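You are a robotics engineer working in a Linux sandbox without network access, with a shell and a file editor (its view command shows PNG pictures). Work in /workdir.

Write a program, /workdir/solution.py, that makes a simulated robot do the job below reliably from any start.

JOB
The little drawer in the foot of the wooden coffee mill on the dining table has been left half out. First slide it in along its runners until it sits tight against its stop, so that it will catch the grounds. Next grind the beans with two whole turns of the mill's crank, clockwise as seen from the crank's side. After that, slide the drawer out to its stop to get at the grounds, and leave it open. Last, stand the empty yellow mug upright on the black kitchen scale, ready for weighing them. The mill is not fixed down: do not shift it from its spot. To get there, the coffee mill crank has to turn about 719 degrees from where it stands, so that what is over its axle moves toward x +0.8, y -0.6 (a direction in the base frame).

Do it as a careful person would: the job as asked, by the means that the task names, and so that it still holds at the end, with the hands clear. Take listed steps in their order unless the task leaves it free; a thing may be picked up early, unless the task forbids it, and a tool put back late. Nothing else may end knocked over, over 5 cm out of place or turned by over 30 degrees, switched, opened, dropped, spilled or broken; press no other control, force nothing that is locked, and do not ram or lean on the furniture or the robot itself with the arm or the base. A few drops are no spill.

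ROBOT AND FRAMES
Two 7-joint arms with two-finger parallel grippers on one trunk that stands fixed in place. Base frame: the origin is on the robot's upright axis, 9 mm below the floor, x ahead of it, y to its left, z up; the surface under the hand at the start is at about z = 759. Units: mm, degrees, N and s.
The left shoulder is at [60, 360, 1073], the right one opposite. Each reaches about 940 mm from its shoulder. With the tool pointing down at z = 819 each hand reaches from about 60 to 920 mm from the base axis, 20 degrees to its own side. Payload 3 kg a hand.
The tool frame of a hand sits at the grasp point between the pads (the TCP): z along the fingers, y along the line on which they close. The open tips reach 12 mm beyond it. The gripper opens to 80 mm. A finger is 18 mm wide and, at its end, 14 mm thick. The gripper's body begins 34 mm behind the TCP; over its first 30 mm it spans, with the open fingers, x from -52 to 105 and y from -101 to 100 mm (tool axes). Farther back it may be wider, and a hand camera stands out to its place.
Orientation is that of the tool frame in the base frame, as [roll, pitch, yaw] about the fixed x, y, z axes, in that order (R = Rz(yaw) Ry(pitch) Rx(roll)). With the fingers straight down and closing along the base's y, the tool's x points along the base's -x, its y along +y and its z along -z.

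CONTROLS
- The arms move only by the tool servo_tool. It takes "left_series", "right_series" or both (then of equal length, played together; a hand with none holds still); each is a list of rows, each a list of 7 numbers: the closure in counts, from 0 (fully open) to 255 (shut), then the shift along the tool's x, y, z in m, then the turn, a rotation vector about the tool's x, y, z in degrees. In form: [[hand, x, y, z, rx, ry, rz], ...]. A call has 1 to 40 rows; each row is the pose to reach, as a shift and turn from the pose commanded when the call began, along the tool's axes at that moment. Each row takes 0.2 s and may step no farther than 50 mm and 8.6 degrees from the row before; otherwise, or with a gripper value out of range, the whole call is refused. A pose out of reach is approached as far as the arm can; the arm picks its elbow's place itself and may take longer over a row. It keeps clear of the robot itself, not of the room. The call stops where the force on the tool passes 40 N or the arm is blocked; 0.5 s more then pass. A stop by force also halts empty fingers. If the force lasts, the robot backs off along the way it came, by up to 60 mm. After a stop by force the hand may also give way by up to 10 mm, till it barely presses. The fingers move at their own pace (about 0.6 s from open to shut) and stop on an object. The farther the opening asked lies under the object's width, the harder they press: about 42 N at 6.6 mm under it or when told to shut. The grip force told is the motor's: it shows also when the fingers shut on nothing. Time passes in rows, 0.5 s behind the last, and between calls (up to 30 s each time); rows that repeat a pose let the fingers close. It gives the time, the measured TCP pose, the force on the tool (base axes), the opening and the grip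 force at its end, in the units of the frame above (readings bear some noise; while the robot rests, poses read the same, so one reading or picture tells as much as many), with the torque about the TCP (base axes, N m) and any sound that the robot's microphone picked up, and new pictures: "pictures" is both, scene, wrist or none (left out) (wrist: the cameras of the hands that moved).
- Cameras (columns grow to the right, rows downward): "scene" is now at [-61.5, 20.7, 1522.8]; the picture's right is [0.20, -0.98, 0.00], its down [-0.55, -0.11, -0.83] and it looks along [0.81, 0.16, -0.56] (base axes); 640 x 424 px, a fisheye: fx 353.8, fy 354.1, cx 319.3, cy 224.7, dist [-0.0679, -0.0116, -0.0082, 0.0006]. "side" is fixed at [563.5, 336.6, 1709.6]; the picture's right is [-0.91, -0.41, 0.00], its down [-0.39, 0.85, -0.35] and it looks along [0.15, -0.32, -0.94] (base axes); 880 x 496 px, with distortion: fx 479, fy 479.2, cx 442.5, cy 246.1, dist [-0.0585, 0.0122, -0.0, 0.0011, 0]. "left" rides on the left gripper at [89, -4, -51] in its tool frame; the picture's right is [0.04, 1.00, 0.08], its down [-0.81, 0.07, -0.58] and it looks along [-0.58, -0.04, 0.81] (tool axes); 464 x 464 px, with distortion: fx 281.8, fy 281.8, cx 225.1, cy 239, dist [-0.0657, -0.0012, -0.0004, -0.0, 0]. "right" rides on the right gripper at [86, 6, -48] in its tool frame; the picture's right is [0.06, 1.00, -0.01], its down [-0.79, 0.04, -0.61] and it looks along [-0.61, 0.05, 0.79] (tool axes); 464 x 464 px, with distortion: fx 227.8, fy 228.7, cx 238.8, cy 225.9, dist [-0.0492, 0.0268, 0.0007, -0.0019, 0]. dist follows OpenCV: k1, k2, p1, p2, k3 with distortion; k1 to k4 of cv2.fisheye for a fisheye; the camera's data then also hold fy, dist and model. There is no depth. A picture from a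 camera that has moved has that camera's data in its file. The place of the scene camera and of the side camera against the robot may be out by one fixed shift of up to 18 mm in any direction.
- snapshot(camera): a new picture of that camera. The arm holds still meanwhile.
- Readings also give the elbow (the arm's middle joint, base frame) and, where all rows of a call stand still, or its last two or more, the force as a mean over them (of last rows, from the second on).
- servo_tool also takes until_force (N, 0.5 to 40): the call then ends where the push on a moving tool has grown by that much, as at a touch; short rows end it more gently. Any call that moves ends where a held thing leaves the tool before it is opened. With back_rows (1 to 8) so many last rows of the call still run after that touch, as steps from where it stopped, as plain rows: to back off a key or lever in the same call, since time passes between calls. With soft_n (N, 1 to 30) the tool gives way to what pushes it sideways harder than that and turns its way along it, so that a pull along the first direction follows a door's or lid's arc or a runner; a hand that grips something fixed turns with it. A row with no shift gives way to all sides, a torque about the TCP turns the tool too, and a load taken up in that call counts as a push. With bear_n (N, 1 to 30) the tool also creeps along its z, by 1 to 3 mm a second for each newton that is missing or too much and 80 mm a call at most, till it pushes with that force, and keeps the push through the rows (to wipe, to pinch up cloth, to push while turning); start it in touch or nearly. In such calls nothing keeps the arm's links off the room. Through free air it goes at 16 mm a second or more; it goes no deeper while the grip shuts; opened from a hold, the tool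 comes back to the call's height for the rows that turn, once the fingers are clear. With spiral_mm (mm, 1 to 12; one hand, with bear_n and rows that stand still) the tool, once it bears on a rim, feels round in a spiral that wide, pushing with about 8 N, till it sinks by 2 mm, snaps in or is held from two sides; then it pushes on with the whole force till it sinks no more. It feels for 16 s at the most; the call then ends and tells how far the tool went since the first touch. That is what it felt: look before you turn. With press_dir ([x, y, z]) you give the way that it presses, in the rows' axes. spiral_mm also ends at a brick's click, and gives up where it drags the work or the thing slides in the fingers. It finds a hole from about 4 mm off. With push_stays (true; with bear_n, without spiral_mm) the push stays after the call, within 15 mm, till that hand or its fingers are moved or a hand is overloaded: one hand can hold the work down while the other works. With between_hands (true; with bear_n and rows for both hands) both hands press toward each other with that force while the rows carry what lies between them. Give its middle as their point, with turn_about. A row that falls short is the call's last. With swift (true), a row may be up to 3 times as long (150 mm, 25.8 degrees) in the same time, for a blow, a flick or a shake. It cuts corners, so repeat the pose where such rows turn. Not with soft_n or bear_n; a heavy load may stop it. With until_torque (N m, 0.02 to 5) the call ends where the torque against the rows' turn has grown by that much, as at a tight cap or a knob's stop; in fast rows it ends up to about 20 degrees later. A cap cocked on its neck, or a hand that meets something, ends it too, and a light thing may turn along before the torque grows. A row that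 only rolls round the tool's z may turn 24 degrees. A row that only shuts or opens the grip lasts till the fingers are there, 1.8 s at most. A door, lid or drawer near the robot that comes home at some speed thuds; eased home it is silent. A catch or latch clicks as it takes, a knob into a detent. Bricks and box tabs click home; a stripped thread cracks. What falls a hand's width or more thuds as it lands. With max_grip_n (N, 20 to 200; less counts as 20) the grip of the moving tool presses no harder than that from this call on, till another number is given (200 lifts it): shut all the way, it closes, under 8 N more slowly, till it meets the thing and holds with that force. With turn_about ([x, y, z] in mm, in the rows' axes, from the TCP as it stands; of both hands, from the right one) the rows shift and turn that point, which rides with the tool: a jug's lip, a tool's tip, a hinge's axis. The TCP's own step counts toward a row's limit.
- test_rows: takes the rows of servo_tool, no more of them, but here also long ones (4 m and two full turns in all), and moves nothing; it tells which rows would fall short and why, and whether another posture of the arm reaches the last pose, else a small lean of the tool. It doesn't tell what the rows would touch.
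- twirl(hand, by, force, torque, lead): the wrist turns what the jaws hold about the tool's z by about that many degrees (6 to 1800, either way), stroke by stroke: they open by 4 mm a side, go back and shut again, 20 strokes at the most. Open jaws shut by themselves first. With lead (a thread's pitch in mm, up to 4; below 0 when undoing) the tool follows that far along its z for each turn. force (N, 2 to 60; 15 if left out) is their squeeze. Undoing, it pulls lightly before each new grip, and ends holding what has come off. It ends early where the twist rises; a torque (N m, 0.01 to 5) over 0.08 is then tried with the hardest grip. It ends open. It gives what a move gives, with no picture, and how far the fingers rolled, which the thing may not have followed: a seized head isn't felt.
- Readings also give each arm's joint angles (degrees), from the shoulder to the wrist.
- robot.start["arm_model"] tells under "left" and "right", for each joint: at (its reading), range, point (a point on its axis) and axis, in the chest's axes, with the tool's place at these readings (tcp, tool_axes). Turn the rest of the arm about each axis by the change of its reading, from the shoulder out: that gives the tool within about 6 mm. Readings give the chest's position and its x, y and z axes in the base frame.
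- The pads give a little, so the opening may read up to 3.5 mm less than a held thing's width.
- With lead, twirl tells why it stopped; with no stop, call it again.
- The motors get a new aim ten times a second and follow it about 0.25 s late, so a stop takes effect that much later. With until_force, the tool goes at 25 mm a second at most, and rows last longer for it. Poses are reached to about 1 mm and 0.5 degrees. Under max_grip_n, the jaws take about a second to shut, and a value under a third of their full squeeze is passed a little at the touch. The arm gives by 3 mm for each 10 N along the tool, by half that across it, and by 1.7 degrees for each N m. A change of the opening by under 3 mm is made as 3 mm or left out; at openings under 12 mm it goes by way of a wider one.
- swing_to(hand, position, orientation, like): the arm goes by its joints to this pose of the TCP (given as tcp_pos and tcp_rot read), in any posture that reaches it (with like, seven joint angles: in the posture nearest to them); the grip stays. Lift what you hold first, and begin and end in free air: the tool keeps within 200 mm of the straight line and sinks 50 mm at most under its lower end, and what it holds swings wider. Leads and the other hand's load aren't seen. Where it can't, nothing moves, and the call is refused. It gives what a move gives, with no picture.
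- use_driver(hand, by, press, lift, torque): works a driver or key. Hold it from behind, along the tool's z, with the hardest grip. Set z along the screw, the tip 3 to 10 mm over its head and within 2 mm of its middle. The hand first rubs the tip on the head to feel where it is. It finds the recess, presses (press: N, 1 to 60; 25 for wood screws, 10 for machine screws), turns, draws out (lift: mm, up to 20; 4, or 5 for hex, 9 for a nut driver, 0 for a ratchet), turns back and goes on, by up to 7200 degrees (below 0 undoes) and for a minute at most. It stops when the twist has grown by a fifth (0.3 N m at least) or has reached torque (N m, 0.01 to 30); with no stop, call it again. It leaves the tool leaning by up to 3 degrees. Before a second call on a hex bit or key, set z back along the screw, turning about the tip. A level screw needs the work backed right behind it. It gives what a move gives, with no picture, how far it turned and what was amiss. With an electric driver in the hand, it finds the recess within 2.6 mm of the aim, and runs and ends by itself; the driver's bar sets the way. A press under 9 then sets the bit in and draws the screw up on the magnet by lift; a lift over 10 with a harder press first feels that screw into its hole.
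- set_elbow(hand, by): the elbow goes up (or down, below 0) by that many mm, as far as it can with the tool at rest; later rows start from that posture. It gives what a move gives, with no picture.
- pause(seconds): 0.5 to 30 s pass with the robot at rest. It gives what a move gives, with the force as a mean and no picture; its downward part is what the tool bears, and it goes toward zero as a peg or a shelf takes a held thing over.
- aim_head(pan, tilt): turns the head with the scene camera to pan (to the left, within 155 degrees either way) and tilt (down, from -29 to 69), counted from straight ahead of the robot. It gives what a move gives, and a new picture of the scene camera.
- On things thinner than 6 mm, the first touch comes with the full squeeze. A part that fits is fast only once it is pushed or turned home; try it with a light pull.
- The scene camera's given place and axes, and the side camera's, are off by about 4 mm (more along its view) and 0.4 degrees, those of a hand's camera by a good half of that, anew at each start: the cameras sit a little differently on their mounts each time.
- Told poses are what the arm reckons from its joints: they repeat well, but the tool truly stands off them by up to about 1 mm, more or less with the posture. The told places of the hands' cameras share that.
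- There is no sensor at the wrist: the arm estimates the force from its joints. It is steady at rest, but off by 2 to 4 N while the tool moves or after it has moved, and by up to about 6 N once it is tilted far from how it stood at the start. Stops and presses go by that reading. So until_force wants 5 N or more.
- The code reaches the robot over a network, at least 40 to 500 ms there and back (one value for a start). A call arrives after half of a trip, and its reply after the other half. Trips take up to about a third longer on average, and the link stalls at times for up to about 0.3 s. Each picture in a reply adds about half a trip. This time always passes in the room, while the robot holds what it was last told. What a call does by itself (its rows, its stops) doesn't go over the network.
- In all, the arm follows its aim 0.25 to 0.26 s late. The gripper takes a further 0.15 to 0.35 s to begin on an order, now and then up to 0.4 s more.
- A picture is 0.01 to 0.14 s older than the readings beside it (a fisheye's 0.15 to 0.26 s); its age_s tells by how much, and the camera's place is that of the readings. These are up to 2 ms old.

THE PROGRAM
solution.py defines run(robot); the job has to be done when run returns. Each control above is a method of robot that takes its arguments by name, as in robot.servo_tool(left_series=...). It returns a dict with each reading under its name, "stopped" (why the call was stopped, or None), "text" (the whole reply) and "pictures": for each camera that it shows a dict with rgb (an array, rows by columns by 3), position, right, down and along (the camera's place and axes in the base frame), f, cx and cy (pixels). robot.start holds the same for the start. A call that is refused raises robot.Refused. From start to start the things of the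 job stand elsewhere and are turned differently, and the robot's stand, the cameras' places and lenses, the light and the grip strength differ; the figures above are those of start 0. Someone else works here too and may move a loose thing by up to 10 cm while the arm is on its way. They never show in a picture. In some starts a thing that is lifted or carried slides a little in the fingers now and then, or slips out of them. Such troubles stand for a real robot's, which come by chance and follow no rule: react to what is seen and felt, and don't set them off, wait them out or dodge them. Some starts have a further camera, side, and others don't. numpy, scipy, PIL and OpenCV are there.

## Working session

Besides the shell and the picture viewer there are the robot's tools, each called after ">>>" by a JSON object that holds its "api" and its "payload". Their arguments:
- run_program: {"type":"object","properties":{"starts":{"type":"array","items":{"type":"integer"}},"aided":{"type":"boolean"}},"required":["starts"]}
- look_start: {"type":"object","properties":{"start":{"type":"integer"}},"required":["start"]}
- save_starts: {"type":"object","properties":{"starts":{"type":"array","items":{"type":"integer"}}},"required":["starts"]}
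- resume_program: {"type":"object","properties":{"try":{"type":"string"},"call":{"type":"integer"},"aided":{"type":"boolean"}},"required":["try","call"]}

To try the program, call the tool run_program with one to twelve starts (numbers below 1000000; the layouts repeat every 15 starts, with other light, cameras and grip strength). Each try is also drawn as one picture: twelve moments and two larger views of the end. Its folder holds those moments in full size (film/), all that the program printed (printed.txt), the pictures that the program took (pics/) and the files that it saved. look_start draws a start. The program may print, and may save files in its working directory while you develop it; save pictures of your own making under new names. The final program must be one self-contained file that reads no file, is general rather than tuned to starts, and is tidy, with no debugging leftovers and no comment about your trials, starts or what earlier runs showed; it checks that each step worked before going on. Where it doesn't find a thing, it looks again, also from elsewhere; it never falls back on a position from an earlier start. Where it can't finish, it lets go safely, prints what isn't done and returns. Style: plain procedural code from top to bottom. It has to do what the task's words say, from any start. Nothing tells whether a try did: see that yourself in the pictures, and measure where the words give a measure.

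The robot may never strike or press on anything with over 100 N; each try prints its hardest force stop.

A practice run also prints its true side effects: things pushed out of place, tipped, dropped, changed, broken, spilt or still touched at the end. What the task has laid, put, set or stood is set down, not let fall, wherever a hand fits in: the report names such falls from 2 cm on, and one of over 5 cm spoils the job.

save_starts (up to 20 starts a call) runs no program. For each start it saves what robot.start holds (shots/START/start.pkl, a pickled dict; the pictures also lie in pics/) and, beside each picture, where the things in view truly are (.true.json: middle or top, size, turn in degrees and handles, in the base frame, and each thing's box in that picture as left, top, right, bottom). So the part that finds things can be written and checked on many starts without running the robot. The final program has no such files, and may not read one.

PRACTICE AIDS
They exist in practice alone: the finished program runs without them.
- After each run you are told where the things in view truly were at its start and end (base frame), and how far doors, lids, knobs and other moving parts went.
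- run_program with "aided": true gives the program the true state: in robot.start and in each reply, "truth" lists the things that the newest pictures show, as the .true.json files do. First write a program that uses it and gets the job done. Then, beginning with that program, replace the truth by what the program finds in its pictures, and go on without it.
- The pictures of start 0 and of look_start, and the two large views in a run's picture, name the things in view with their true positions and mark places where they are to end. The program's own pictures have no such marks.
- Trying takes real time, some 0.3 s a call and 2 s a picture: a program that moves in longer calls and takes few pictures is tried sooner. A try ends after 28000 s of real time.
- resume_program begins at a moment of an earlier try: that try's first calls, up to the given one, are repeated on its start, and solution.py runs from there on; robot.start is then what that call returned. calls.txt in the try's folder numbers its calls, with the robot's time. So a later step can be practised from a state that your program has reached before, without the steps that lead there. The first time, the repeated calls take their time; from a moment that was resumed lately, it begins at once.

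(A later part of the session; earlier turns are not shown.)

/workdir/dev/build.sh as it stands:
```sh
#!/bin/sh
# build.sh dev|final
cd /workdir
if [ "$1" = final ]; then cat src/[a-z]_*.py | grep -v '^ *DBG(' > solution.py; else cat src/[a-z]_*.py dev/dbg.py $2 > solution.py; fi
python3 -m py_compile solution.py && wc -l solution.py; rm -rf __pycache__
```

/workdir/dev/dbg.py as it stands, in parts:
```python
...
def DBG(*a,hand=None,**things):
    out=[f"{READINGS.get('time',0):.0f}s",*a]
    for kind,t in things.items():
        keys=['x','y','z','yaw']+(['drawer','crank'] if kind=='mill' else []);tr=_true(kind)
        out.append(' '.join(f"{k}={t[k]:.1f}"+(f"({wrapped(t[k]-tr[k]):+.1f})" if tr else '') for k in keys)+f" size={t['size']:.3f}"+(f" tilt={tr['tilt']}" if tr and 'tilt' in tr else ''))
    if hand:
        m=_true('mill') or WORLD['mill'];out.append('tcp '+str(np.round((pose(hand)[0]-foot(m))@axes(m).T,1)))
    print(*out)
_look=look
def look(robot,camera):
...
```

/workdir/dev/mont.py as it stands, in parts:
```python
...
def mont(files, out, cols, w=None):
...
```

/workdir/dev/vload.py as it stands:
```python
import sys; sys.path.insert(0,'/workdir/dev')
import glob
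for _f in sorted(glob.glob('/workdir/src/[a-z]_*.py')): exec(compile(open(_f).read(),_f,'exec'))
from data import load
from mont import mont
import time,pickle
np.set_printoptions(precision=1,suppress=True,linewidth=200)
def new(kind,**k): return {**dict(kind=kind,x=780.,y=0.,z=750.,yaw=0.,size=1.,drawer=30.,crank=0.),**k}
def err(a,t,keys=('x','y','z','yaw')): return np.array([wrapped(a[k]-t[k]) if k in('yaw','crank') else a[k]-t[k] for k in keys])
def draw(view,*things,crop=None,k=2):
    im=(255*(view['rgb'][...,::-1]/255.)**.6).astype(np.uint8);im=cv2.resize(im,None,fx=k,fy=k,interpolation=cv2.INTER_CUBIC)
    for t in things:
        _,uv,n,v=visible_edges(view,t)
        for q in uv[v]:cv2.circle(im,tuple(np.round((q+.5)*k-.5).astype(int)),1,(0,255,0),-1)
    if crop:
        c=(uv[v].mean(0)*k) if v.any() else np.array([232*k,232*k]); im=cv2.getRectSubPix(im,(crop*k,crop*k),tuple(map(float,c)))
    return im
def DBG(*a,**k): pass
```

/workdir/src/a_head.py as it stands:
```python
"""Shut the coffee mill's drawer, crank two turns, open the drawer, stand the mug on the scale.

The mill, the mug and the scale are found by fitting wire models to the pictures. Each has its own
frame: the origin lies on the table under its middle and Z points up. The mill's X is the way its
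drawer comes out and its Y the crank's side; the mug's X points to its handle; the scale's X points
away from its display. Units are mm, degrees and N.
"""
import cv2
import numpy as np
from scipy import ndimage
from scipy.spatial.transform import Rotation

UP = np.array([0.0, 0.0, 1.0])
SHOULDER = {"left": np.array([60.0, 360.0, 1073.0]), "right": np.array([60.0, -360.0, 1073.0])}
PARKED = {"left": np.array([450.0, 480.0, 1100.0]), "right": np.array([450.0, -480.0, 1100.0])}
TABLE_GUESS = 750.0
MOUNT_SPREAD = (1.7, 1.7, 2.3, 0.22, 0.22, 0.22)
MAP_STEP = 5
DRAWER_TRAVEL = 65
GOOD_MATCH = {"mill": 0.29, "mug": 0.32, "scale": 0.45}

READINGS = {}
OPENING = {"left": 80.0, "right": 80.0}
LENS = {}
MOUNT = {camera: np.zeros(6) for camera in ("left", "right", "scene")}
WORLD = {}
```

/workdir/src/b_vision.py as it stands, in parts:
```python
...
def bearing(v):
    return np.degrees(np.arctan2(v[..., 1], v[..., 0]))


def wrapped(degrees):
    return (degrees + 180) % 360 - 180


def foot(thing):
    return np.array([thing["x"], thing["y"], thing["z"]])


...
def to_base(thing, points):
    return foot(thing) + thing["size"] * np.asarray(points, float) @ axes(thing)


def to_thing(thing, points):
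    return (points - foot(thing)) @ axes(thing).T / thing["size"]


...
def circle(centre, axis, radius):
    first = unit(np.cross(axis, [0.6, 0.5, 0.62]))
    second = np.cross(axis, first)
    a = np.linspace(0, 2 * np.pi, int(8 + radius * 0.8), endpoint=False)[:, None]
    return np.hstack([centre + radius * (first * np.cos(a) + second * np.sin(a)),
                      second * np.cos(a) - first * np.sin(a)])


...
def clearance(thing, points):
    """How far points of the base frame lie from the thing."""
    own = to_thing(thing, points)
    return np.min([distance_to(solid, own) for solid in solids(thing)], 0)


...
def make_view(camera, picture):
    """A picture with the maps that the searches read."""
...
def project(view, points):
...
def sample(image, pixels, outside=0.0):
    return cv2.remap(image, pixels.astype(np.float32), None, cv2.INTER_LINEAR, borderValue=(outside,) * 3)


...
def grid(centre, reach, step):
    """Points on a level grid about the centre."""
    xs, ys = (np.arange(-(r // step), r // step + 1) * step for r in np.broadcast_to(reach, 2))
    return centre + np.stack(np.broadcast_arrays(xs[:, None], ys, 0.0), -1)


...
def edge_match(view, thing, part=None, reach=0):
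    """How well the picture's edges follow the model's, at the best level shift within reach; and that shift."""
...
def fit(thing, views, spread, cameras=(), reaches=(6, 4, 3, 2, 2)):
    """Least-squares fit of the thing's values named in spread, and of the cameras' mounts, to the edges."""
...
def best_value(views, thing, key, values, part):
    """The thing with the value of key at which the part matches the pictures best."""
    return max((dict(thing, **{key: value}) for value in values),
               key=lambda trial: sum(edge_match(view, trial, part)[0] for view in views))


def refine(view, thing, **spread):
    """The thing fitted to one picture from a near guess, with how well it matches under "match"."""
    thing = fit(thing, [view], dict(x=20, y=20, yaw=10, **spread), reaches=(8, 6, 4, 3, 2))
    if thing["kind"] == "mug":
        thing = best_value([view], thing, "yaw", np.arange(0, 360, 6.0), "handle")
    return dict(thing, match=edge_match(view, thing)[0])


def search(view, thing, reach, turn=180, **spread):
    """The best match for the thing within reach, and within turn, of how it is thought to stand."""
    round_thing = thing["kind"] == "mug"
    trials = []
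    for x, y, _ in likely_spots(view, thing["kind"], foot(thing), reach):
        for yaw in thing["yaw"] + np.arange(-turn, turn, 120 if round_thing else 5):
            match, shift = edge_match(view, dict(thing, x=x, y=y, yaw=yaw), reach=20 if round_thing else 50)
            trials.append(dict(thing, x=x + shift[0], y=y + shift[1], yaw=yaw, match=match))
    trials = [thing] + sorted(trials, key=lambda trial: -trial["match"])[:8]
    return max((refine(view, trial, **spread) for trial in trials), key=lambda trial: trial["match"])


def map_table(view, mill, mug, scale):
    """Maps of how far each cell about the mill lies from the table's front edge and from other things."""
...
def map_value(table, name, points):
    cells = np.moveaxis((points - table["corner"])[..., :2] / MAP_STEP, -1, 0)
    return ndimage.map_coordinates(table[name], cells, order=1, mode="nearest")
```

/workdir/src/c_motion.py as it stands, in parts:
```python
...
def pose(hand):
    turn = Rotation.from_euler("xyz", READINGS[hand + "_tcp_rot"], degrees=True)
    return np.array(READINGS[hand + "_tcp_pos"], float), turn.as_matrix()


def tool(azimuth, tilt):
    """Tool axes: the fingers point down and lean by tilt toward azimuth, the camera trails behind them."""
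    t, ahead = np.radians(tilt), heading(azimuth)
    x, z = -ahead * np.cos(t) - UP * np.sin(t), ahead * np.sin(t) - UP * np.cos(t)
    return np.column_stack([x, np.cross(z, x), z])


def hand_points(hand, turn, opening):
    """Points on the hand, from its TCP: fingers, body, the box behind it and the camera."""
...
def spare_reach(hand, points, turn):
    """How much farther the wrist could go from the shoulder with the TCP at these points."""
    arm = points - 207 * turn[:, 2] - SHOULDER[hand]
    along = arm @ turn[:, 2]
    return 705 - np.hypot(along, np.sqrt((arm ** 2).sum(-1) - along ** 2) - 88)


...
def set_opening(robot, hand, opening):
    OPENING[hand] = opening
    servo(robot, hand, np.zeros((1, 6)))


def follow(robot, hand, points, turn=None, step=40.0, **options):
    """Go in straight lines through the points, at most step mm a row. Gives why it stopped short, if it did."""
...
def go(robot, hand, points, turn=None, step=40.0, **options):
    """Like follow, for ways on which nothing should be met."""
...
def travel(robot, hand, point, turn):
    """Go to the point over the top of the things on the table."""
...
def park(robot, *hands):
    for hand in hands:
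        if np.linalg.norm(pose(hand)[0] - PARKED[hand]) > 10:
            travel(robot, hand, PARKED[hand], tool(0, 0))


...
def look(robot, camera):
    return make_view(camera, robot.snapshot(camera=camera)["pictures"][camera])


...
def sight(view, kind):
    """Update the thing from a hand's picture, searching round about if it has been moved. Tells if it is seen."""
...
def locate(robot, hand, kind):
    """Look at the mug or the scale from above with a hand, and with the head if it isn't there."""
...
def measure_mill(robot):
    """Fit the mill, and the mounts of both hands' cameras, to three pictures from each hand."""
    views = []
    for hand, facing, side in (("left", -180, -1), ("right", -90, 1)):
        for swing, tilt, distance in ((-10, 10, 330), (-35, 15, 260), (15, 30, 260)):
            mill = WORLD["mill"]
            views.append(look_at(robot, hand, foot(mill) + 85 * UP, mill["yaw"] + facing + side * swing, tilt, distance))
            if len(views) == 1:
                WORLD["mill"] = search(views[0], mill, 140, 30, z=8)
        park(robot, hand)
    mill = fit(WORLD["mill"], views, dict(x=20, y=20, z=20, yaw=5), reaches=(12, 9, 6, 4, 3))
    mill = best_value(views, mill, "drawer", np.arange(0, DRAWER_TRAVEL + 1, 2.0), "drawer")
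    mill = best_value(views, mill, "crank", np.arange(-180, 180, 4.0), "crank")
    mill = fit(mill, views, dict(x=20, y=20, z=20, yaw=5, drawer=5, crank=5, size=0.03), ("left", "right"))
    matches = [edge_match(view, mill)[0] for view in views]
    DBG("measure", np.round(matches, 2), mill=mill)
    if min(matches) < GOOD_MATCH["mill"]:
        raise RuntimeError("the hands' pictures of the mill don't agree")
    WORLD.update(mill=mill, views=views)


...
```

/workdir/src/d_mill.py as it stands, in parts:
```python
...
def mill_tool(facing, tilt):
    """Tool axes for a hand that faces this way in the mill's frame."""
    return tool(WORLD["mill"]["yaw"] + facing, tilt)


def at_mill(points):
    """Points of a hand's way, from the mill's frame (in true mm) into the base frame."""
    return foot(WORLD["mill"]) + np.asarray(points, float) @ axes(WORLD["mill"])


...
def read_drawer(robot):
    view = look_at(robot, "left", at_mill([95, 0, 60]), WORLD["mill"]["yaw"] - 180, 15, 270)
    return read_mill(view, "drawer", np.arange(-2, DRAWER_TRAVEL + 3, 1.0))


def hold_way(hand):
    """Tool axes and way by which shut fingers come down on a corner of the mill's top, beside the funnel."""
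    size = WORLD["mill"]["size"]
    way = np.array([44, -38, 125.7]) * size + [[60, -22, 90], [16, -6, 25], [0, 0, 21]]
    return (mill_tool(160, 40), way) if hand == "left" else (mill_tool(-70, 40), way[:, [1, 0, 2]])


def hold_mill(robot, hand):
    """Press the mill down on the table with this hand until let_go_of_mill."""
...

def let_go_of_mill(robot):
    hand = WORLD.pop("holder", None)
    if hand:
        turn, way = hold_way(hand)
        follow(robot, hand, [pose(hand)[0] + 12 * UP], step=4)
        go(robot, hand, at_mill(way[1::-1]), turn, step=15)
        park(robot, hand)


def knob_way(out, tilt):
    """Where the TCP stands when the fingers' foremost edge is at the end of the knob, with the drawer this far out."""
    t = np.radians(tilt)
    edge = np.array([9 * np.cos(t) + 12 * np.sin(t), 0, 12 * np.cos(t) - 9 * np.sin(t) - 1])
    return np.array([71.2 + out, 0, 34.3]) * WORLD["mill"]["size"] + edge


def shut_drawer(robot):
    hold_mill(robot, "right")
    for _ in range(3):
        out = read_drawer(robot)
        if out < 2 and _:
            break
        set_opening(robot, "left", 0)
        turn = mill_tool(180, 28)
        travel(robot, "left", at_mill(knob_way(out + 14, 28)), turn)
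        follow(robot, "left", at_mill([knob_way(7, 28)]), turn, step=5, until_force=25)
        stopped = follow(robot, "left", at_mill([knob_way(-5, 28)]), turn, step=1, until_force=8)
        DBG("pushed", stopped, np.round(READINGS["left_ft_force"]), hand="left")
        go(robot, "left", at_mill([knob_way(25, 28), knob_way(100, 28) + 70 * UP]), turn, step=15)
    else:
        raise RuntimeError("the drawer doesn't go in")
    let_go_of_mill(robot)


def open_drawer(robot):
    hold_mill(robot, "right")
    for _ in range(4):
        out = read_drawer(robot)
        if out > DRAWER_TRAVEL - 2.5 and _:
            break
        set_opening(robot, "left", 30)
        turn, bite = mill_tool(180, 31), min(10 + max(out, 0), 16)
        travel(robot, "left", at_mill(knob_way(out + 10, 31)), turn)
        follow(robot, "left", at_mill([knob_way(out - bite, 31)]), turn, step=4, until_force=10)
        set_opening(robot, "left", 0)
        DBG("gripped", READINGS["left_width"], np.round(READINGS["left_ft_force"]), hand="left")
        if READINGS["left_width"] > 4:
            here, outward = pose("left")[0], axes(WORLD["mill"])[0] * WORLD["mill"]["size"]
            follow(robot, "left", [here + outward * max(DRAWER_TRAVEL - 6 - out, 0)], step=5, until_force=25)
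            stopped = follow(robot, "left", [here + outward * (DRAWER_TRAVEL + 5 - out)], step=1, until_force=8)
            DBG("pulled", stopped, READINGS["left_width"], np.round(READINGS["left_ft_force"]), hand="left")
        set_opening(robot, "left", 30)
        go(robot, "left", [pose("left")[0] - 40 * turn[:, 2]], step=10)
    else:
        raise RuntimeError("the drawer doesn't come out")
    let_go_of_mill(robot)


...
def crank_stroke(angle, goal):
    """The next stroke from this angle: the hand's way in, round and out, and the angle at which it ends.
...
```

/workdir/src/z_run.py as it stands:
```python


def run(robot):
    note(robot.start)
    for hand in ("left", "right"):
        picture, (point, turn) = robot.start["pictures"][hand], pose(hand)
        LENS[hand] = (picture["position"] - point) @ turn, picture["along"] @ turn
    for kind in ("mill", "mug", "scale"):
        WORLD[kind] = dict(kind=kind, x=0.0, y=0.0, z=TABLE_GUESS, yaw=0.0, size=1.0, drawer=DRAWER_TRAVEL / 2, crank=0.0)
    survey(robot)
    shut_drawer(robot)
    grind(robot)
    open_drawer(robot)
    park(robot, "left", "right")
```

View /workdir/dev/m1.png

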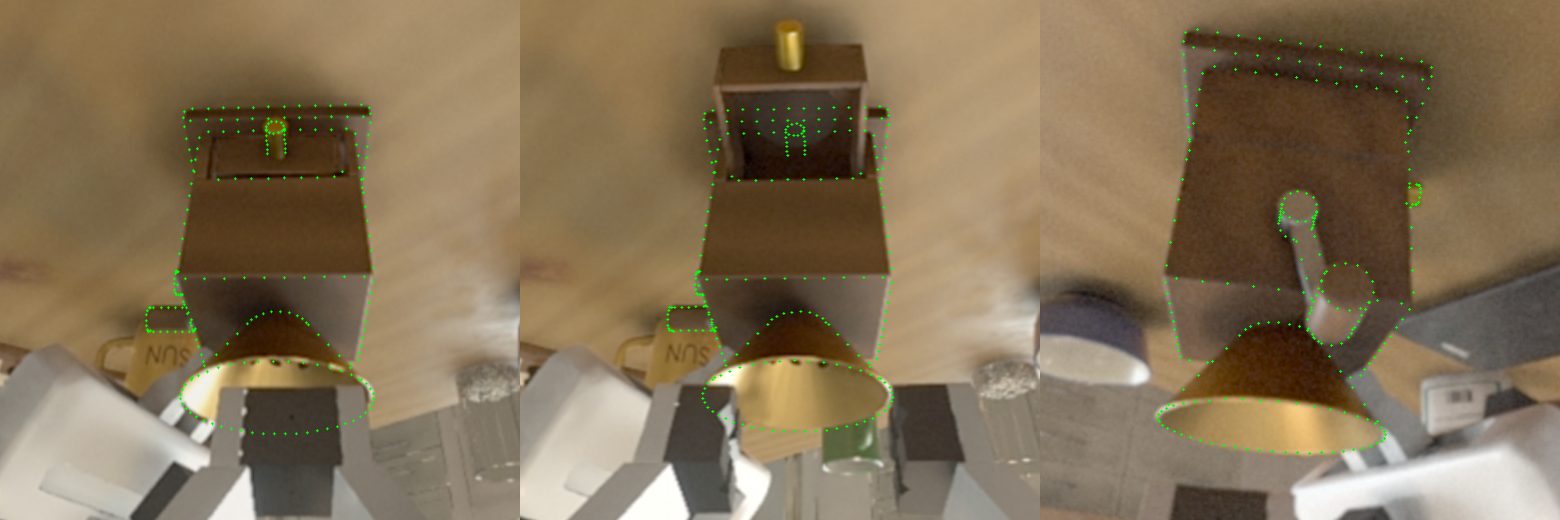

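```bash
cd /workdir; python3 - <<'E'
s=open('src/b_vision.py').read()
a=s.index('def refine(');b=s.index('def search(')
s=s[:a]+'''def standing(mug):
    """The mug at the height of what lies under it: the scale or the table."""
    on_scale = (abs(to_thing(WORLD["scale"], foot(mug))[:2]) < (109, 85)).all()
    return dict(mug, z=WORLD["mill"]["z"] + 18 * on_scale)


def refine(view, thing, **spread):
    """The thing fitted to one picture from a near guess, with how well it matches under "match"."""
    fits = []
    for reaches in ((3, 2, 2), (8, 6, 4, 3, 2)):
        found = fit(thing, [view], dict(x=20, y=20, yaw=10, **spread), reaches=reaches)
        if thing["kind"] == "mug":
            found = fit(standing(found), [view], dict(x=20, y=20), reaches=reaches)
            found = best_value([view], found, "yaw", np.arange(0, 360, 6.0), "handle")
        fits.append(dict(found, match=edge_match(view, found)[0]))
    return max(fits, key=lambda found: found["match"])


'''+s[b:]
s=s.replace('''            match, shift = edge_match(view, dict(thing, x=x, y=y, yaw=yaw), reach=20 if round_thing else 50)
            trials.append(dict(thing, x=x + shift[0], y=y + shift[1], yaw=yaw, match=match))
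    trials = [thing] + sorted(trials, key=lambda trial: -trial["match"])[:8]''','''            trial = dict(thing, x=x, y=y, yaw=yaw)
            trial = standing(trial) if round_thing else trial
            match, shift = edge_match(view, trial, reach=25 if round_thing else 50)
            trials.append(dict(trial, x=x + shift[0], y=y + shift[1], match=match))
    trials = [thing] + sorted(trials, key=lambda trial: -trial["match"])[:5]''')
open('src/b_vision.py','w').write(s)

s=open('src/d_mill.py').read()
s=s.replace('at_mill([95, 0, 60]), WORLD["mill"]["yaw"] - 180, 15, 270)','at_mill([55, 0, 75]), WORLD["mill"]["yaw"] + 150, 20, 280)')
s=s.replace('''def let_go_of_mill(''','''def level_by_touch(hand):
    """Take the mill's height from the hand that holds it, and fit the cameras' mounts again to suit."""
    mill, first = WORLD["mill"], WORLD["measured"]
    top = pose(hand)[0][2] - 15.4
    if abs(top - mill["z"] - 125.7 * mill["size"]) > 9:
        raise RuntimeError("the holding hand isn't on the mill")
    for _ in range(3):
        first = fit(dict(first, z=top - 125.7 * first["size"]), WORLD["views"],
                    dict(x=5, y=5, yaw=2, size=0.03), ("left", "right"), reaches=(4, 3, 2))
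    mill.update(z=first["z"], size=first["size"])
    WORLD["mug"]["z"] = WORLD["scale"]["z"] = first["z"]
    DBG("levelled", mill=first)


def let_go_of_mill(''')
s=s.replace('''    hold_mill(robot, "right")
    for _ in range(3):''','''    hold_mill(robot, "right")
    level_by_touch("right")
    for _ in range(3):''')
open('src/d_mill.py','w').write(s)
s=open('src/c_motion.py').read()
s=s.replace("WORLD.update(mill=mill, views=views)","WORLD.update(mill=mill, measured=dict(mill), views=views)")
open('src/c_motion.py','w').write(s)
s=open('src/z_run.py').read()
s=s.replace("    shut_drawer","    clear_the_way(robot)\n    shut_drawer").replace("    park(","    mug_onto_scale(robot)\n    park(")
open('src/z_run.py','w').write(s)
E
cat > src/e_mug.py <<'E'


# ---------------------------------------------------------------- moving the mug

def lack(value, wanted):
    return np.maximum(wanted - value, 0)


def mug_points():
    """Points on the mug, from its foot."""
    mug = WORLD["mug"]
    wall = [circle(height * UP, UP, 39)[::3, :3] for height in (0, 45, 92)]
    return to_base(mug, np.vstack(wall + [[(58, 0, 19), (75, 0, 40), (76, 0, 65), (60, 0, 83)]])) - foot(mug)


def room_for_mill_work(spots):
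    """How far the mug, stood on these spots, would be from the hands as they work the mill."""
    crank_way = [point for angle in (120, 245) for way in crank_stroke(angle, 999)[:3] for point in way]
    drawer_way = [knob_way(out, 31) for out in range(-10, 110, 10)]
    ways = [("right", mill_tool(-90, 32), crank_way), ("left", mill_tool(180, 31), drawer_way),
            ("right", *hold_way("right")), ("left", *hold_way("left"))]
    swept = np.vstack([(at_mill(way)[:, None] + hand_points(hand, turn, 0)).reshape(-1, 3) for hand, turn, way in ways])
    points = mug_points()
    return cKDTree(swept).query(spots[..., None, :] + points[points[:, 2] > 30])[0].min(-1)


def pinches(hand):
    """Ways to pinch the mug's wall from above: (cost, tool axes, the TCP's place from the mug's foot)."""
    mug = WORLD["mug"]
    ways = []
    for swing in range(-75, 76, 15):
        for tilt in (0, 8, 16, 24):
            for side in (1, -1):
                turn = tool(bearing(foot(mug) - SHOULDER[hand]) + swing, tilt)
                offset = (side * 37.5 * turn[:, 1] + 92 * UP) * mug["size"] - (18 - tilt / 4) * UP
                points = foot(mug) + offset + hand_points(hand, turn, 40)
                room = clearance(WORLD["mill"], points + np.arange(0, 90, 20)[:, None, None] * UP).min()
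                from_handle = abs(wrapped(bearing(offset) - mug["yaw"]))
                cost = (tilt + abs(swing) / 10 + lack(room, 35) / 2 + lack(from_handle, 70) / 3
                        + 10 * (lack(room, 15) + lack(from_handle, 45) + lack(spare_reach(hand, foot(mug) + offset, turn), 0)))
                ways.append((cost, turn, offset))
    return sorted(ways, key=lambda way: way[0])


def table_spots(clear_of_mill_work):
    """Free spots on the table and their costs; the nearer to the left arm's reach, the better."""
    table = WORLD["table"]
    spots = grid(foot(WORLD["mill"]), (300, 560), 14).reshape(-1, 3)
    spots = spots[(map_value(table, "edge", spots) > 58) & (map_value(table, "clutter", spots) > 60)]
    points = spots[:, None] + mug_points()
    room = np.min([clearance(WORLD["mill"], points), clearance(WORLD["scale"], points),
                   map_value(table, "clutter", points)], (0, 2))
    if clear_of_mill_work:
        room = np.minimum(room, room_for_mill_work(spots))
    from_left = np.linalg.norm((spots - SHOULDER["left"])[:, :2], axis=1)
    costs = lack(map_value(table, "edge", spots), 80) / 2 + lack(room, 45) / 2 + lack(750, from_left) / (6 if clear_of_mill_work else 1)
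    return spots[room > 25], costs[room > 25]


def plan_carry(hand, spots, spot_costs):
    """The cheapest pinch and spot: (cost, tool axes, the TCP's place from the mug's foot, spot)."""
    plans = []
    for cost, turn, offset in pinches(hand)[:45]:
        points = spots[:, None] + offset + hand_points(hand, turn, 40)
        room = np.min([clearance(WORLD["mill"], points + lift * UP) for lift in (0, 50)], (0, 2))
        costs = (cost + spot_costs + np.linalg.norm(spots - foot(WORLD["mug"]), axis=1) / 40
                 + lack(map_value(WORLD["table"], "clutter", points).min(1), 60) / 6
                 + 10 * (lack(room, 20) + lack(spare_reach(hand, spots + offset, turn), 0)))
        plans.append((costs.min(), turn, offset, spots[costs.argmin()]))
    return min(plans, key=lambda plan: plan[0])


def plan_way(hand, turn, offset, start, end):
    """A level curve for the mug's foot that keeps over the table and clear of the mill and the scale's button."""
    table, load = WORLD["table"], mug_points()
    both = np.vstack([load, offset + hand_points(hand, turn, 0)])
    share = np.linspace(0, 1, int(np.linalg.norm(end - start) / 14) + 2)[:, None]
    across = np.cross(UP, end - start)
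    ways = np.array([start + (end - start) * share + across * (a * np.sin(np.pi * share) + b * np.sin(2 * np.pi * share))
                     for a in np.linspace(-0.5, 0.5, 21) for b in np.linspace(-0.2, 0.2, 9)])
    room = clearance(WORLD["mill"], ways[:, :, None] + both).min(2)
    from_button = np.linalg.norm((ways - to_base(WORLD["scale"], (-87, -55, 0)))[..., :2], axis=2)
    risk = (20 * lack(room, 15) + lack(room, 30) + lack(map_value(table, "edge", ways), 55) + lack(from_button, 55) / 3
            + 2 * lack(map_value(table, "clutter", ways[:, :, None] + load).min(2), 20)
            + 5 * lack(spare_reach(hand, ways + offset, turn), 0))
    costs = risk.sum(1) + np.linalg.norm(np.diff(ways, axis=1), axis=2).sum(1) / 5
    return ways[costs.argmin()], room[costs.argmin()].min()


def carry_mug(robot, hand, spots, spot_costs):
    """One attempt to stand the mug on the best of the spots. The caller looks where it has got to."""
    cost, turn, offset, spot = plan_carry(hand, spots, spot_costs)
    DBG("plan", hand, round(cost), "az", round(bearing(-turn[:, 0])), "tilt", round(np.degrees(np.arccos(-turn[2, 2]))), np.round(offset), np.round(spot), mug=WORLD["mug"])
    if cost > 250:
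        raise RuntimeError("there is no safe way to move the mug")
    set_opening(robot, hand, 40)
    planned = foot(WORLD["mug"])
    travel(robot, hand, planned + offset + 70 * UP, turn)
    if not sight(look(robot, hand), "mug") or np.linalg.norm(foot(WORLD["mug"]) - planned) > 12:
        return
    start = foot(WORLD["mug"])
    DBG("hover", round(WORLD["mug"]["match"], 2), mug=WORLD["mug"])
    go(robot, hand, [start + offset + 42 * UP], turn, step=15)
    if follow(robot, hand, [start + offset], turn, step=5, until_force=9):
        return
    DBG("at", look(robot, hand) and 0)
    set_opening(robot, hand, 0)
    DBG("pinched", READINGS[hand + "_width"], READINGS[hand + "_gripper_force"], np.round(READINGS[hand + "_ft_force"]), look(robot, hand) and 0, mug=WORLD["mug"])
    level = max(start[2], spot[2]) + 18
    way, room = plan_way(hand, turn, offset, np.append(start[:2], level), np.append(spot[:2], level))
    stopped = follow(robot, hand, way[:1] + offset, turn, step=8)
    DBG("lifted", stopped, round(room), READINGS[hand + "_width"], np.round(READINGS[hand + "_ft_force"]), look(robot, hand) and 0, mug=dict(WORLD["mug"], z=level))
    stopped = stopped or follow(robot, hand, way[1:] + offset, turn, step=20)
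    WORLD["mug"] = standing(dict(WORLD["mug"], **dict(zip("xyz", pose(hand)[0] - offset))))
    DBG("carried", stopped, READINGS[hand + "_width"], look(robot, hand) and look(robot, "scene") and 0, mug=dict(WORLD["mug"], z=level))
    if not stopped:
        stopped = follow(robot, hand, [foot(WORLD["mug"]) + offset - 5 * UP], turn, step=1.5, until_force=8)
        DBG("down", stopped and stopped[:18], np.round(pose(hand)[0] - offset - spot, 1))
    set_opening(robot, hand, 35)
    go(robot, hand, [pose(hand)[0] + 50 * UP], step=12)


def nearer_hand():
    return min(SHOULDER, key=lambda hand: np.linalg.norm(foot(WORLD["mug"]) - SHOULDER[hand]))


def clear_the_way(robot):
    """Stand the mug aside if it is where the hands have to work the mill."""
    hand = nearer_hand()
    for _ in range(6):
        locate(robot, hand, "mug")
        DBG("mug", round(room_for_mill_work(foot(WORLD["mug"]))), round(WORLD["mug"]["match"], 2), mug=WORLD["mug"])
        if room_for_mill_work(foot(WORLD["mug"])) > 18:
            return park(robot, hand)
        carry_mug(robot, hand, *table_spots(True))
    raise RuntimeError("the mug stays in the hands' way")


def mug_onto_scale(robot):
    hand = nearer_hand()
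    for _ in range(10):
        park(robot, *(other for other in SHOULDER if other != hand))
        locate(robot, hand, "mug")
        pan = to_base(WORLD["scale"], [(18, 0, 18)])
        DBG("mug", round(WORLD["mug"]["match"], 2), np.round(foot(WORLD["mug"]) - pan), mug=WORLD["mug"])
        if np.linalg.norm(foot(WORLD["mug"]) - pan) < 25:
            return
        if plan_carry("left", pan, 0)[0] < 50:
            hand = "left"
            park(robot, "right")
            locate(robot, hand, "scale")
            DBG("scale", round(WORLD["scale"]["match"], 2), scale=WORLD["scale"])
            carry_mug(robot, hand, to_base(WORLD["scale"], [(18, 0, 18)]), 0)
        else:
            hand = "right"
            park(robot, "left")
            carry_mug(robot, hand, *table_spots(False))
    raise RuntimeError("the mug doesn't get onto the scale")
E
sed -i 's/^from scipy.spatial.transform/from scipy.spatial import cKDTree\nfrom scipy.spatial.transform/' src/a_head.py
cat > dev/t6.py <<'E'
from vload import *
o=[]
for s in range(15,30):
    v,t,T=load(s);hv=make_view('scene',v[0][1])
    WORLD.update({k:new(k,**t[k]) for k in t})
    for h,i in(('right',1),('left',7)):
        p,R=v[i][2];LENS[h]=((v[i][1]['position']-p)@R,v[i][1]['along']@R)
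    seen=search(hv,WORLD['mill'],50,20);hv['position']=hv['position']+foot(WORLD['mill'])-foot(seen)
    WORLD['table']=map_table(hv,*[WORLD[k] for k in t])
    cells=grid(foot(WORLD['mill'])-[50,0,0],(240,540),2.5);im=sample(hv['rgb'],project(hv,cells))[...,::-1].copy()
    def dot(P,c):
        for q in np.reshape((P-cells[0,0])/2.5,(-1,3)):cv2.circle(im,(int(q[1]),int(q[0])),1,c,-1)
    line=f"{s} room {room_for_mill_work(foot(WORLD['mug'])):.0f}";t0=time.time()
    def do(h,sp,c,col):
        global line
        cost,turn,off,spot=plan_carry(h,sp,c);st=foot(WORLD['mug']);lv=max(st[2],spot[2])+18
        way,room=plan_way(h,turn,off,np.append(st[:2],lv),np.append(spot[:2],lv))
        line+=f" | {h} c{cost:.0f} az{bearing(-turn[:,0]):.0f} t{np.degrees(np.arccos(-turn[2,2])):.0f} side{np.sign(off@turn[:,1]):.0f} room{room:.0f} edge{map_value(WORLD['table'],'edge',way).min():.0f}"
        dot(way,col);dot(spot+mug_points(),col);WORLD['mug'].update(zip('xyz',spot))
    if room_for_mill_work(foot(WORLD['mug']))<=18: do(nearer_hand(),*table_spots(True),(0,0,255))
    WORLD['mill']['drawer']=65;pan=to_base(WORLD["scale"], [(18, 0, 18)])
    c=plan_carry('left',pan,0)[0];line+=f' [{c:.0f}]'
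    if c>=50: do('right',*table_spots(False),(255,0,0))
    do('left',pan,0,(0,255,0));print(line,f'{time.time()-t0:.0f}s');o.append(im[::-1,::-1])
mont(o,'dev/m1.png',3)
E
python3 dev/t6.py
```

```text
15 room 64 [832] | right c6 az6 t0 side-1 room84 edge84 | left c10 az-37 t0 side-1 room45 edge59 4s
16 room 2 | right c25 az32 t0 side1 room62 edge39 [40] | left c40 az-58 t24 side-1 room26 edge58 4s
17 room 18 | right c28 az16 t0 side1 room45 edge79 [187] | right c5 az-1 t0 side1 room48 edge79 | left c15 az1 t0 side1 room26 edge67 7s
18 room 2 | right c20 az13 t0 side-1 room84 edge82 [32] | left c32 az-62 t16 side-1 room21 edge54 4s
19 room 43 [1207] | right c6 az7 t0 side1 room30 edge125 | left c15 az5 t0 side1 room20 edge65 5s
20 room 74 [411] | right c6 az7 t0 side-1 room82 edge85 | left c11 az-34 t0 side-1 room41 edge55 4s
21 room 3 | right c25 az14 t0 side-1 room126 edge75 [41] | left c41 az-79 t24 side-1 room48 edge58 4s
22 room 6 | right c32 az-28 t0 side-1 room23 edge87 [32] | left c32 az-30 t16 side1 room28 edge68 5s
23 room 9 | right c20 az15 t0 side-1 room56 edge77 [20] | left c20 az-94 t0 side-1 room34 edge54 4s
24 room 16 | right c32 az0 t0 side-1 room105 edge87 [597] | right c10 az-1 t0 side-1 room38 edge79 | left c8 az-36 t0 side-1 room29 edge55 6s
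25 room 42 [40] | left c40 az-60 t24 side-1 room32 edge66 1s
26 room 7 | right c25 az-1 t0 side-1 room57 edge84 [39] | left c39 az-48 t24 side-1 room43 edge57 4s
27 room 74 [1436] | right c10 az37 t0 side1 room60 edge87 | left c13 az-4 t0 side1 room28 edge59 5s
28 room 2 | right c32 az13 t0 side-1 room118 edge87 [359] | right c6 az5 t0 side-1 room65 edge81 | left c10 az-35 t0 side-1 room36 edge57 7s
29 room 37 [1377] | right c12 az-51 t0 side-1 room36 edge115 | left c11 az-36 t0 side-1 room27 edge64 4s
```

View /workdir/dev/m1.png

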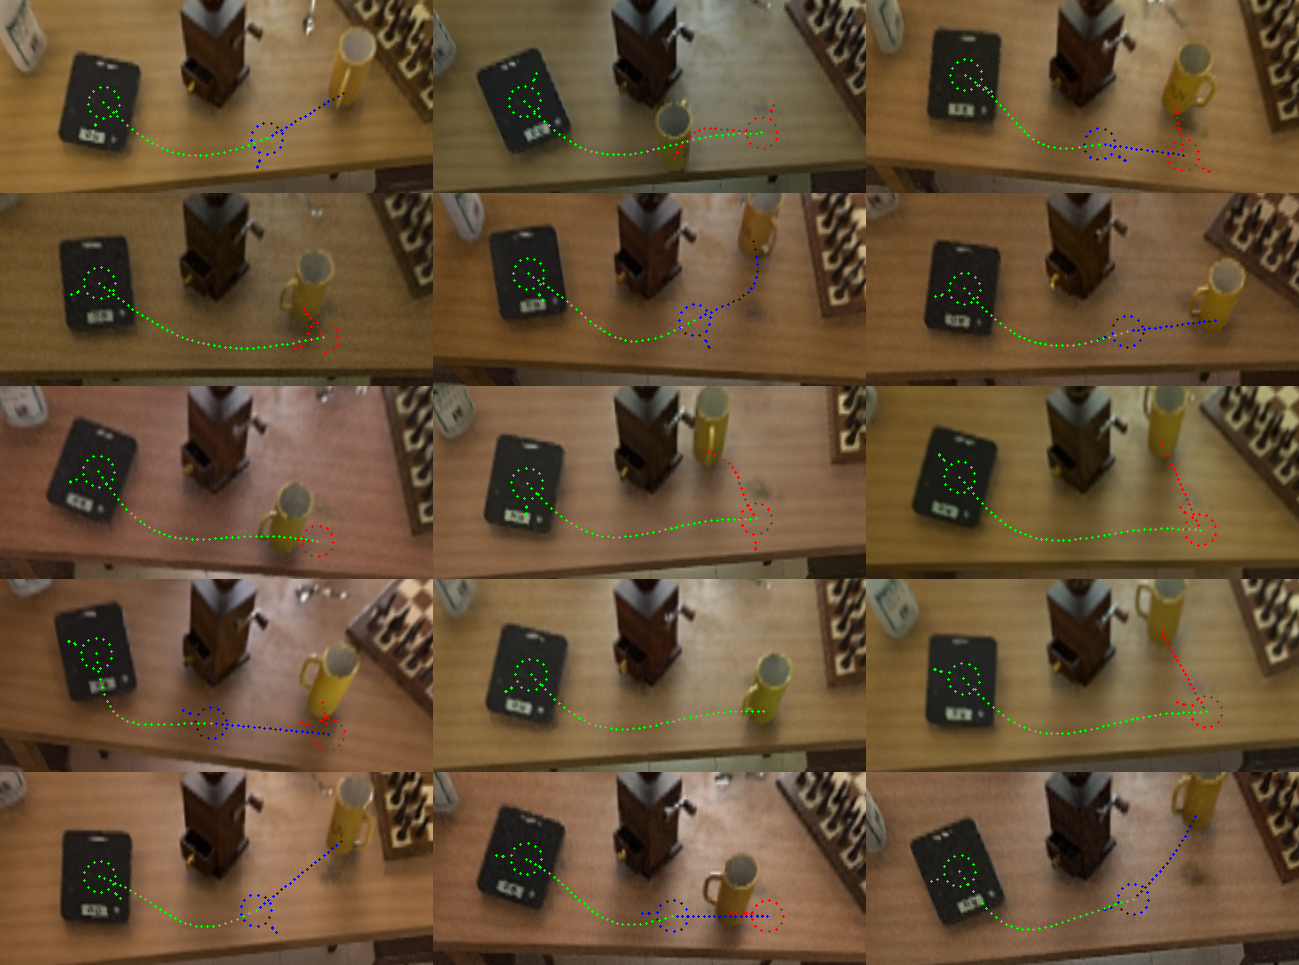

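```bash
cd /workdir; python3 - <<'E'
s=open('dev/dbg.py').read()
s=s.replace("    print(*out)\n","    print(*out,file=_L,flush=True)\n").replace("_T={};","_L=open('log.txt','w');_T={};")
s+='''
_servo=servo
def servo(robot,hand,steps,**o):
    r=_servo(robot,hand,steps,**o)
    t=READINGS['text'];k=[l for l in t.splitlines() if 'sound' in l.lower() or 'short' in l.lower() or 'reach' in l.lower()]
    if k or (r and 'as much as was asked' not in r): DBG('!!',hand,r,k)
    return r
'''
open('dev/dbg.py','w').write(s)
E
sed -i 's/DBG("pushed", stopped,/DBG("pushed", stopped and stopped[:18],/; s/DBG("pulled", stopped,/DBG("pulled", stopped and stopped[:18],/' src/d_mill.py; dev/build.sh dev
```

```text
942 solution.py
```

>>> {"api": "run_program", "payload": {"starts": [1,7,9], "aided": true}}

```text
start 1: the program ran to its end; ended at 374 s after 185 calls; force stops 0; side effects: none; picture: runs/012_start1/film.png
truly, at the start (base frame, mm): coffee mill drawer middle [805.0, 79.0, 768.0], slid to 30.0 (shut 0.0, open 65.0); coffee mill crank middle [815.0, -22.0, 835.0], turned to 1.4 degrees (shut 0.0, open 360.0); mug middle [647.0, -15.0, 787.0], turned -23.0 degrees; kitchen scale pan top [772.0, 366.0, 759.0], turned -67.0 degrees; kitchen scale tare button middle [698.0, 275.0, 760.0], slid to -0.0 (shut 0.0, open 2.0); kitchen scale middle [755.0, 359.0, 750.0], turned -67.0 degrees; chess knight middle [765.0, -489.0, 780.0], turned -148.0 degrees; chess rook middle [727.0, -513.0, 777.0], turned -148.0 degrees; chess bishop middle [803.0, -465.0, 783.0], turned -148.0 degrees; chess queen middle [841.0, -441.0, 787.0], turned -148.0 degrees; chess king middle [879.0, -417.0, 790.0], turned -148.0 degrees; spray bottle trigger middle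 [897.0, 551.0, 966.0], turned to -0.0 degrees (shut 0.0, open 20.0); chess pawn middle [751.0, -551.0, 774.0], turned 122.0 degrees; chess pawn middle [789.0, -527.0, 774.0], turned 122.0 degrees; chess pawn middle [827.0, -503.0, 774.0], turned 122.0 degrees; chess bishop middle [917.0, -393.0, 783.0], turned -148.0 degrees
truly, at the end (base frame, mm): coffee mill drawer middle [778.0, 101.0, 768.0], slid to 64.9 (shut 0.0, open 65.0); coffee mill crank middle [815.0, -21.0, 833.0], turned to 724.6 degrees (shut 0.0, open 360.0); mug middle [793.0, 361.0, 805.0], turned -24.0 degrees; kitchen scale pan top [772.0, 366.0, 759.0], turned -67.0 degrees; chess rook middle [727.0, -513.0, 777.0], turned -148.0 degrees
truly, parts that move: coffee mill drawer slides from 0 (shut) to 65 (open) mm: 30 at the start, 0 to 64.9 on the way, 64.9 at the end; coffee mill crank turns from 0 (shut) to 360 (open) degrees: 1.4 at the start, 1.4 to 724.6 on the way, 724.6 at the end; kitchen scale tare button slides from 0 (shut) to 2 (open) mm: -0 at the start, -0 to -0 on the way, -0 at the end; spray bottle trigger turns from 0 (shut) to 20 (open) degrees: -0 at the start, -0 to -0 on the way, -0 at the end

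start 7: the program ran to its end; ended at 347 s after 185 calls; force stops 0; side effects: none; picture: runs/012_start7/film.png
truly, at the start (base frame, mm): coffee mill drawer middle [775.0, 52.0, 782.0], slid to 30.0 (shut 0.0, open 65.0); coffee mill crank middle [785.0, -48.0, 848.0], turned to 1.4 degrees (shut 0.0, open 360.0); mug middle [812.0, -119.0, 800.0], turned 179.0 degrees; kitchen scale pan top [752.0, 332.0, 772.0], turned -101.0 degrees; kitchen scale tare button middle [640.0, 298.0, 773.0], slid to -0.0 (shut 0.0, open 2.0); kitchen scale middle [734.0, 336.0, 763.0], turned -101.0 degrees; coffee mill middle [804.0, 27.0, 840.0], turned -130.0 degrees; spray bottle trigger middle [933.0, 481.0, 979.0], turned to -0.0 degrees (shut 0.0, open 20.0); spray bottle middle [907.0, 507.0, 889.0], turned 135.0 degrees
truly, at the end (base frame, mm): coffee mill drawer middle [749.0, 75.0, 782.0], slid to 65.0 (shut 0.0, open 65.0); coffee mill crank middle [785.0, -48.0, 845.0], turned to 726.7 degrees (shut 0.0, open 360.0); mug middle [738.0, 334.0, 818.0], turned -179.0 degrees; kitchen scale pan top [752.0, 332.0, 772.0], turned -101.0 degrees; kitchen scale tare button middle [640.0, 298.0, 773.0], slid to -0.0 (shut 0.0, open 2.0)
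truly, parts that move: coffee mill drawer slides from 0 (shut) to 65 (open) mm: 30 at the start, 0 to 65 on the way, 65 at the end; coffee mill crank turns from 0 (shut) to 360 (open) degrees: 1.4 at the start, 1.4 to 726.7 on the way, 726.7 at the end; kitchen scale tare button slides from 0 (shut) to 2 (open) mm: -0 at the start, -0 to -0 on the way, -0 at the end; spray bottle trigger turns from 0 (shut) to 20 (open) degrees: -0 at the start, -0 to -0 on the way, -0 at the end

start 9: the program crashed; ended at 19 s after 7 calls; force stops 0; side effects: mill drawer was not taken as far as it goes; picture: runs/012_start9/film.png
truly, at the start (base frame, mm): coffee mill drawer middle [807.0, -63.0, 768.0], slid to 27.1 (shut 0.0, open 65.0); coffee mill crank middle [796.0, -162.0, 834.0], turned to 1.4 degrees (shut 0.0, open 360.0); mug middle [719.0, -338.0, 786.0], turned 66.0 degrees; kitchen scale pan top [833.0, 209.0, 758.0], turned -78.0 degrees; kitchen scale tare button middle [743.0, 134.0, 759.0], slid to -0.0 (shut 0.0, open 2.0); coffee mill middle [829.0, -91.0, 826.0], turned -142.0 degrees; kitchen scale middle [816.0, 206.0, 749.0], turned -78.0 degrees; chess bishop middle [825.0, -536.0, 782.0], turned -134.0 degrees; chess knight middle [856.0, -504.0, 779.0], turned -134.0 degrees; chess king middle [794.0, -569.0, 789.0], turned -134.0 degrees; chess rook middle [887.0, -471.0, 776.0], turned -134.0 degrees; chess queen middle [763.0, -601.0, 786.0], turned -134.0 degrees; chess bishop middle [732.0, -634.0, 782.0], turned -134.0 degrees; spray bottle trigger middle [1019.0, 333.0, 965.0], turned to -0.0 degrees (shut 0.0, open 20.0); chess pawn middle [889.0, -535.0, 773.0], turned 136.0 degrees; chess pawn middle [858.0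, -567.0, 773.0], turned 136.0 degrees
truly, at the end (base frame, mm): coffee mill drawer middle [807.0, -63.0, 768.0], slid to 27.1 (shut 0.0, open 65.0); coffee mill crank middle [796.0, -162.0, 834.0], turned to 1.4 degrees (shut 0.0, open 360.0); mug middle [719.0, -338.0, 786.0], turned 66.0 degrees; kitchen scale pan top [833.0, 209.0, 758.0], turned -78.0 degrees; kitchen scale tare button middle [743.0, 134.0, 759.0], slid to -0.0 (shut 0.0, open 2.0); coffee mill middle [829.0, -91.0, 826.0], turned -142.0 degrees; kitchen scale middle [816.0, 206.0, 749.0], turned -78.0 degrees
truly, parts that move: coffee mill drawer slides from 0 (shut) to 65 (open) mm: 27.1 at the start, 27.1 to 27.1 on the way, 27.1 at the end; coffee mill crank turns from 0 (shut) to 360 (open) degrees: 1.4 at the start, 1.4 to 1.4 on the way, 1.4 at the end; kitchen scale tare button slides from 0 (shut) to 2 (open) mm: -0 at the start, -0 to -0 on the way, -0 at the end; spray bottle trigger turns from 0 (shut) to 20 (open) degrees: -0 at the start, -0 to -0 on the way, -0 at the end
Traceback (most recent call last):
  File "solution.py", line 934, in run
    try:_run(robot)
        ~~~~^^^^^^^
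  File "solution.py", line 898, in run
    survey(robot)
    ~~~~~~^^^^^^^
  File "solution.py", line 543, in survey
    measure_mill(robot)
    ~~~~~~~~~~~~^^^^^^^
  File "solution.py", line 524, in measure_mill
    views.append(look_at(robot, hand, foot(mill) + 85 * UP, mill["yaw"] + facing + side * swing, tilt, distance))
                 ~~~~~~~^^^^^^^^^^^^^^^^^^^^^^^^^^^^^^^^^^^^^^^^^^^^^^^^^^^^^^^^^^^^^^^^^^^^^^^^^^^^^^^^^^^^^^^^
  File "solution.py", line 478, in look_at
    travel(robot, hand, point, turn)
    ~~~~~~^^^^^^^^^^^^^^^^^^^^^^^^^^
  File "solution.py", line 455, in travel
    go(robot, hand, [np.append(point[:2], max(point[2], above))], turn)
    ~~^^^^^^^^^^^^^^^^^^^^^^^^^^^^^^^^^^^^^^^^^^^^^^^^^^^^^^^^^^^^^^^^^
  File "solution.py", line 446, in go
    raise RuntimeError(f"the {hand} hand didn't get where it should ({stopped or 'out of reach'})")
RuntimeError: the left hand didn't get where it should (out of reach)
```

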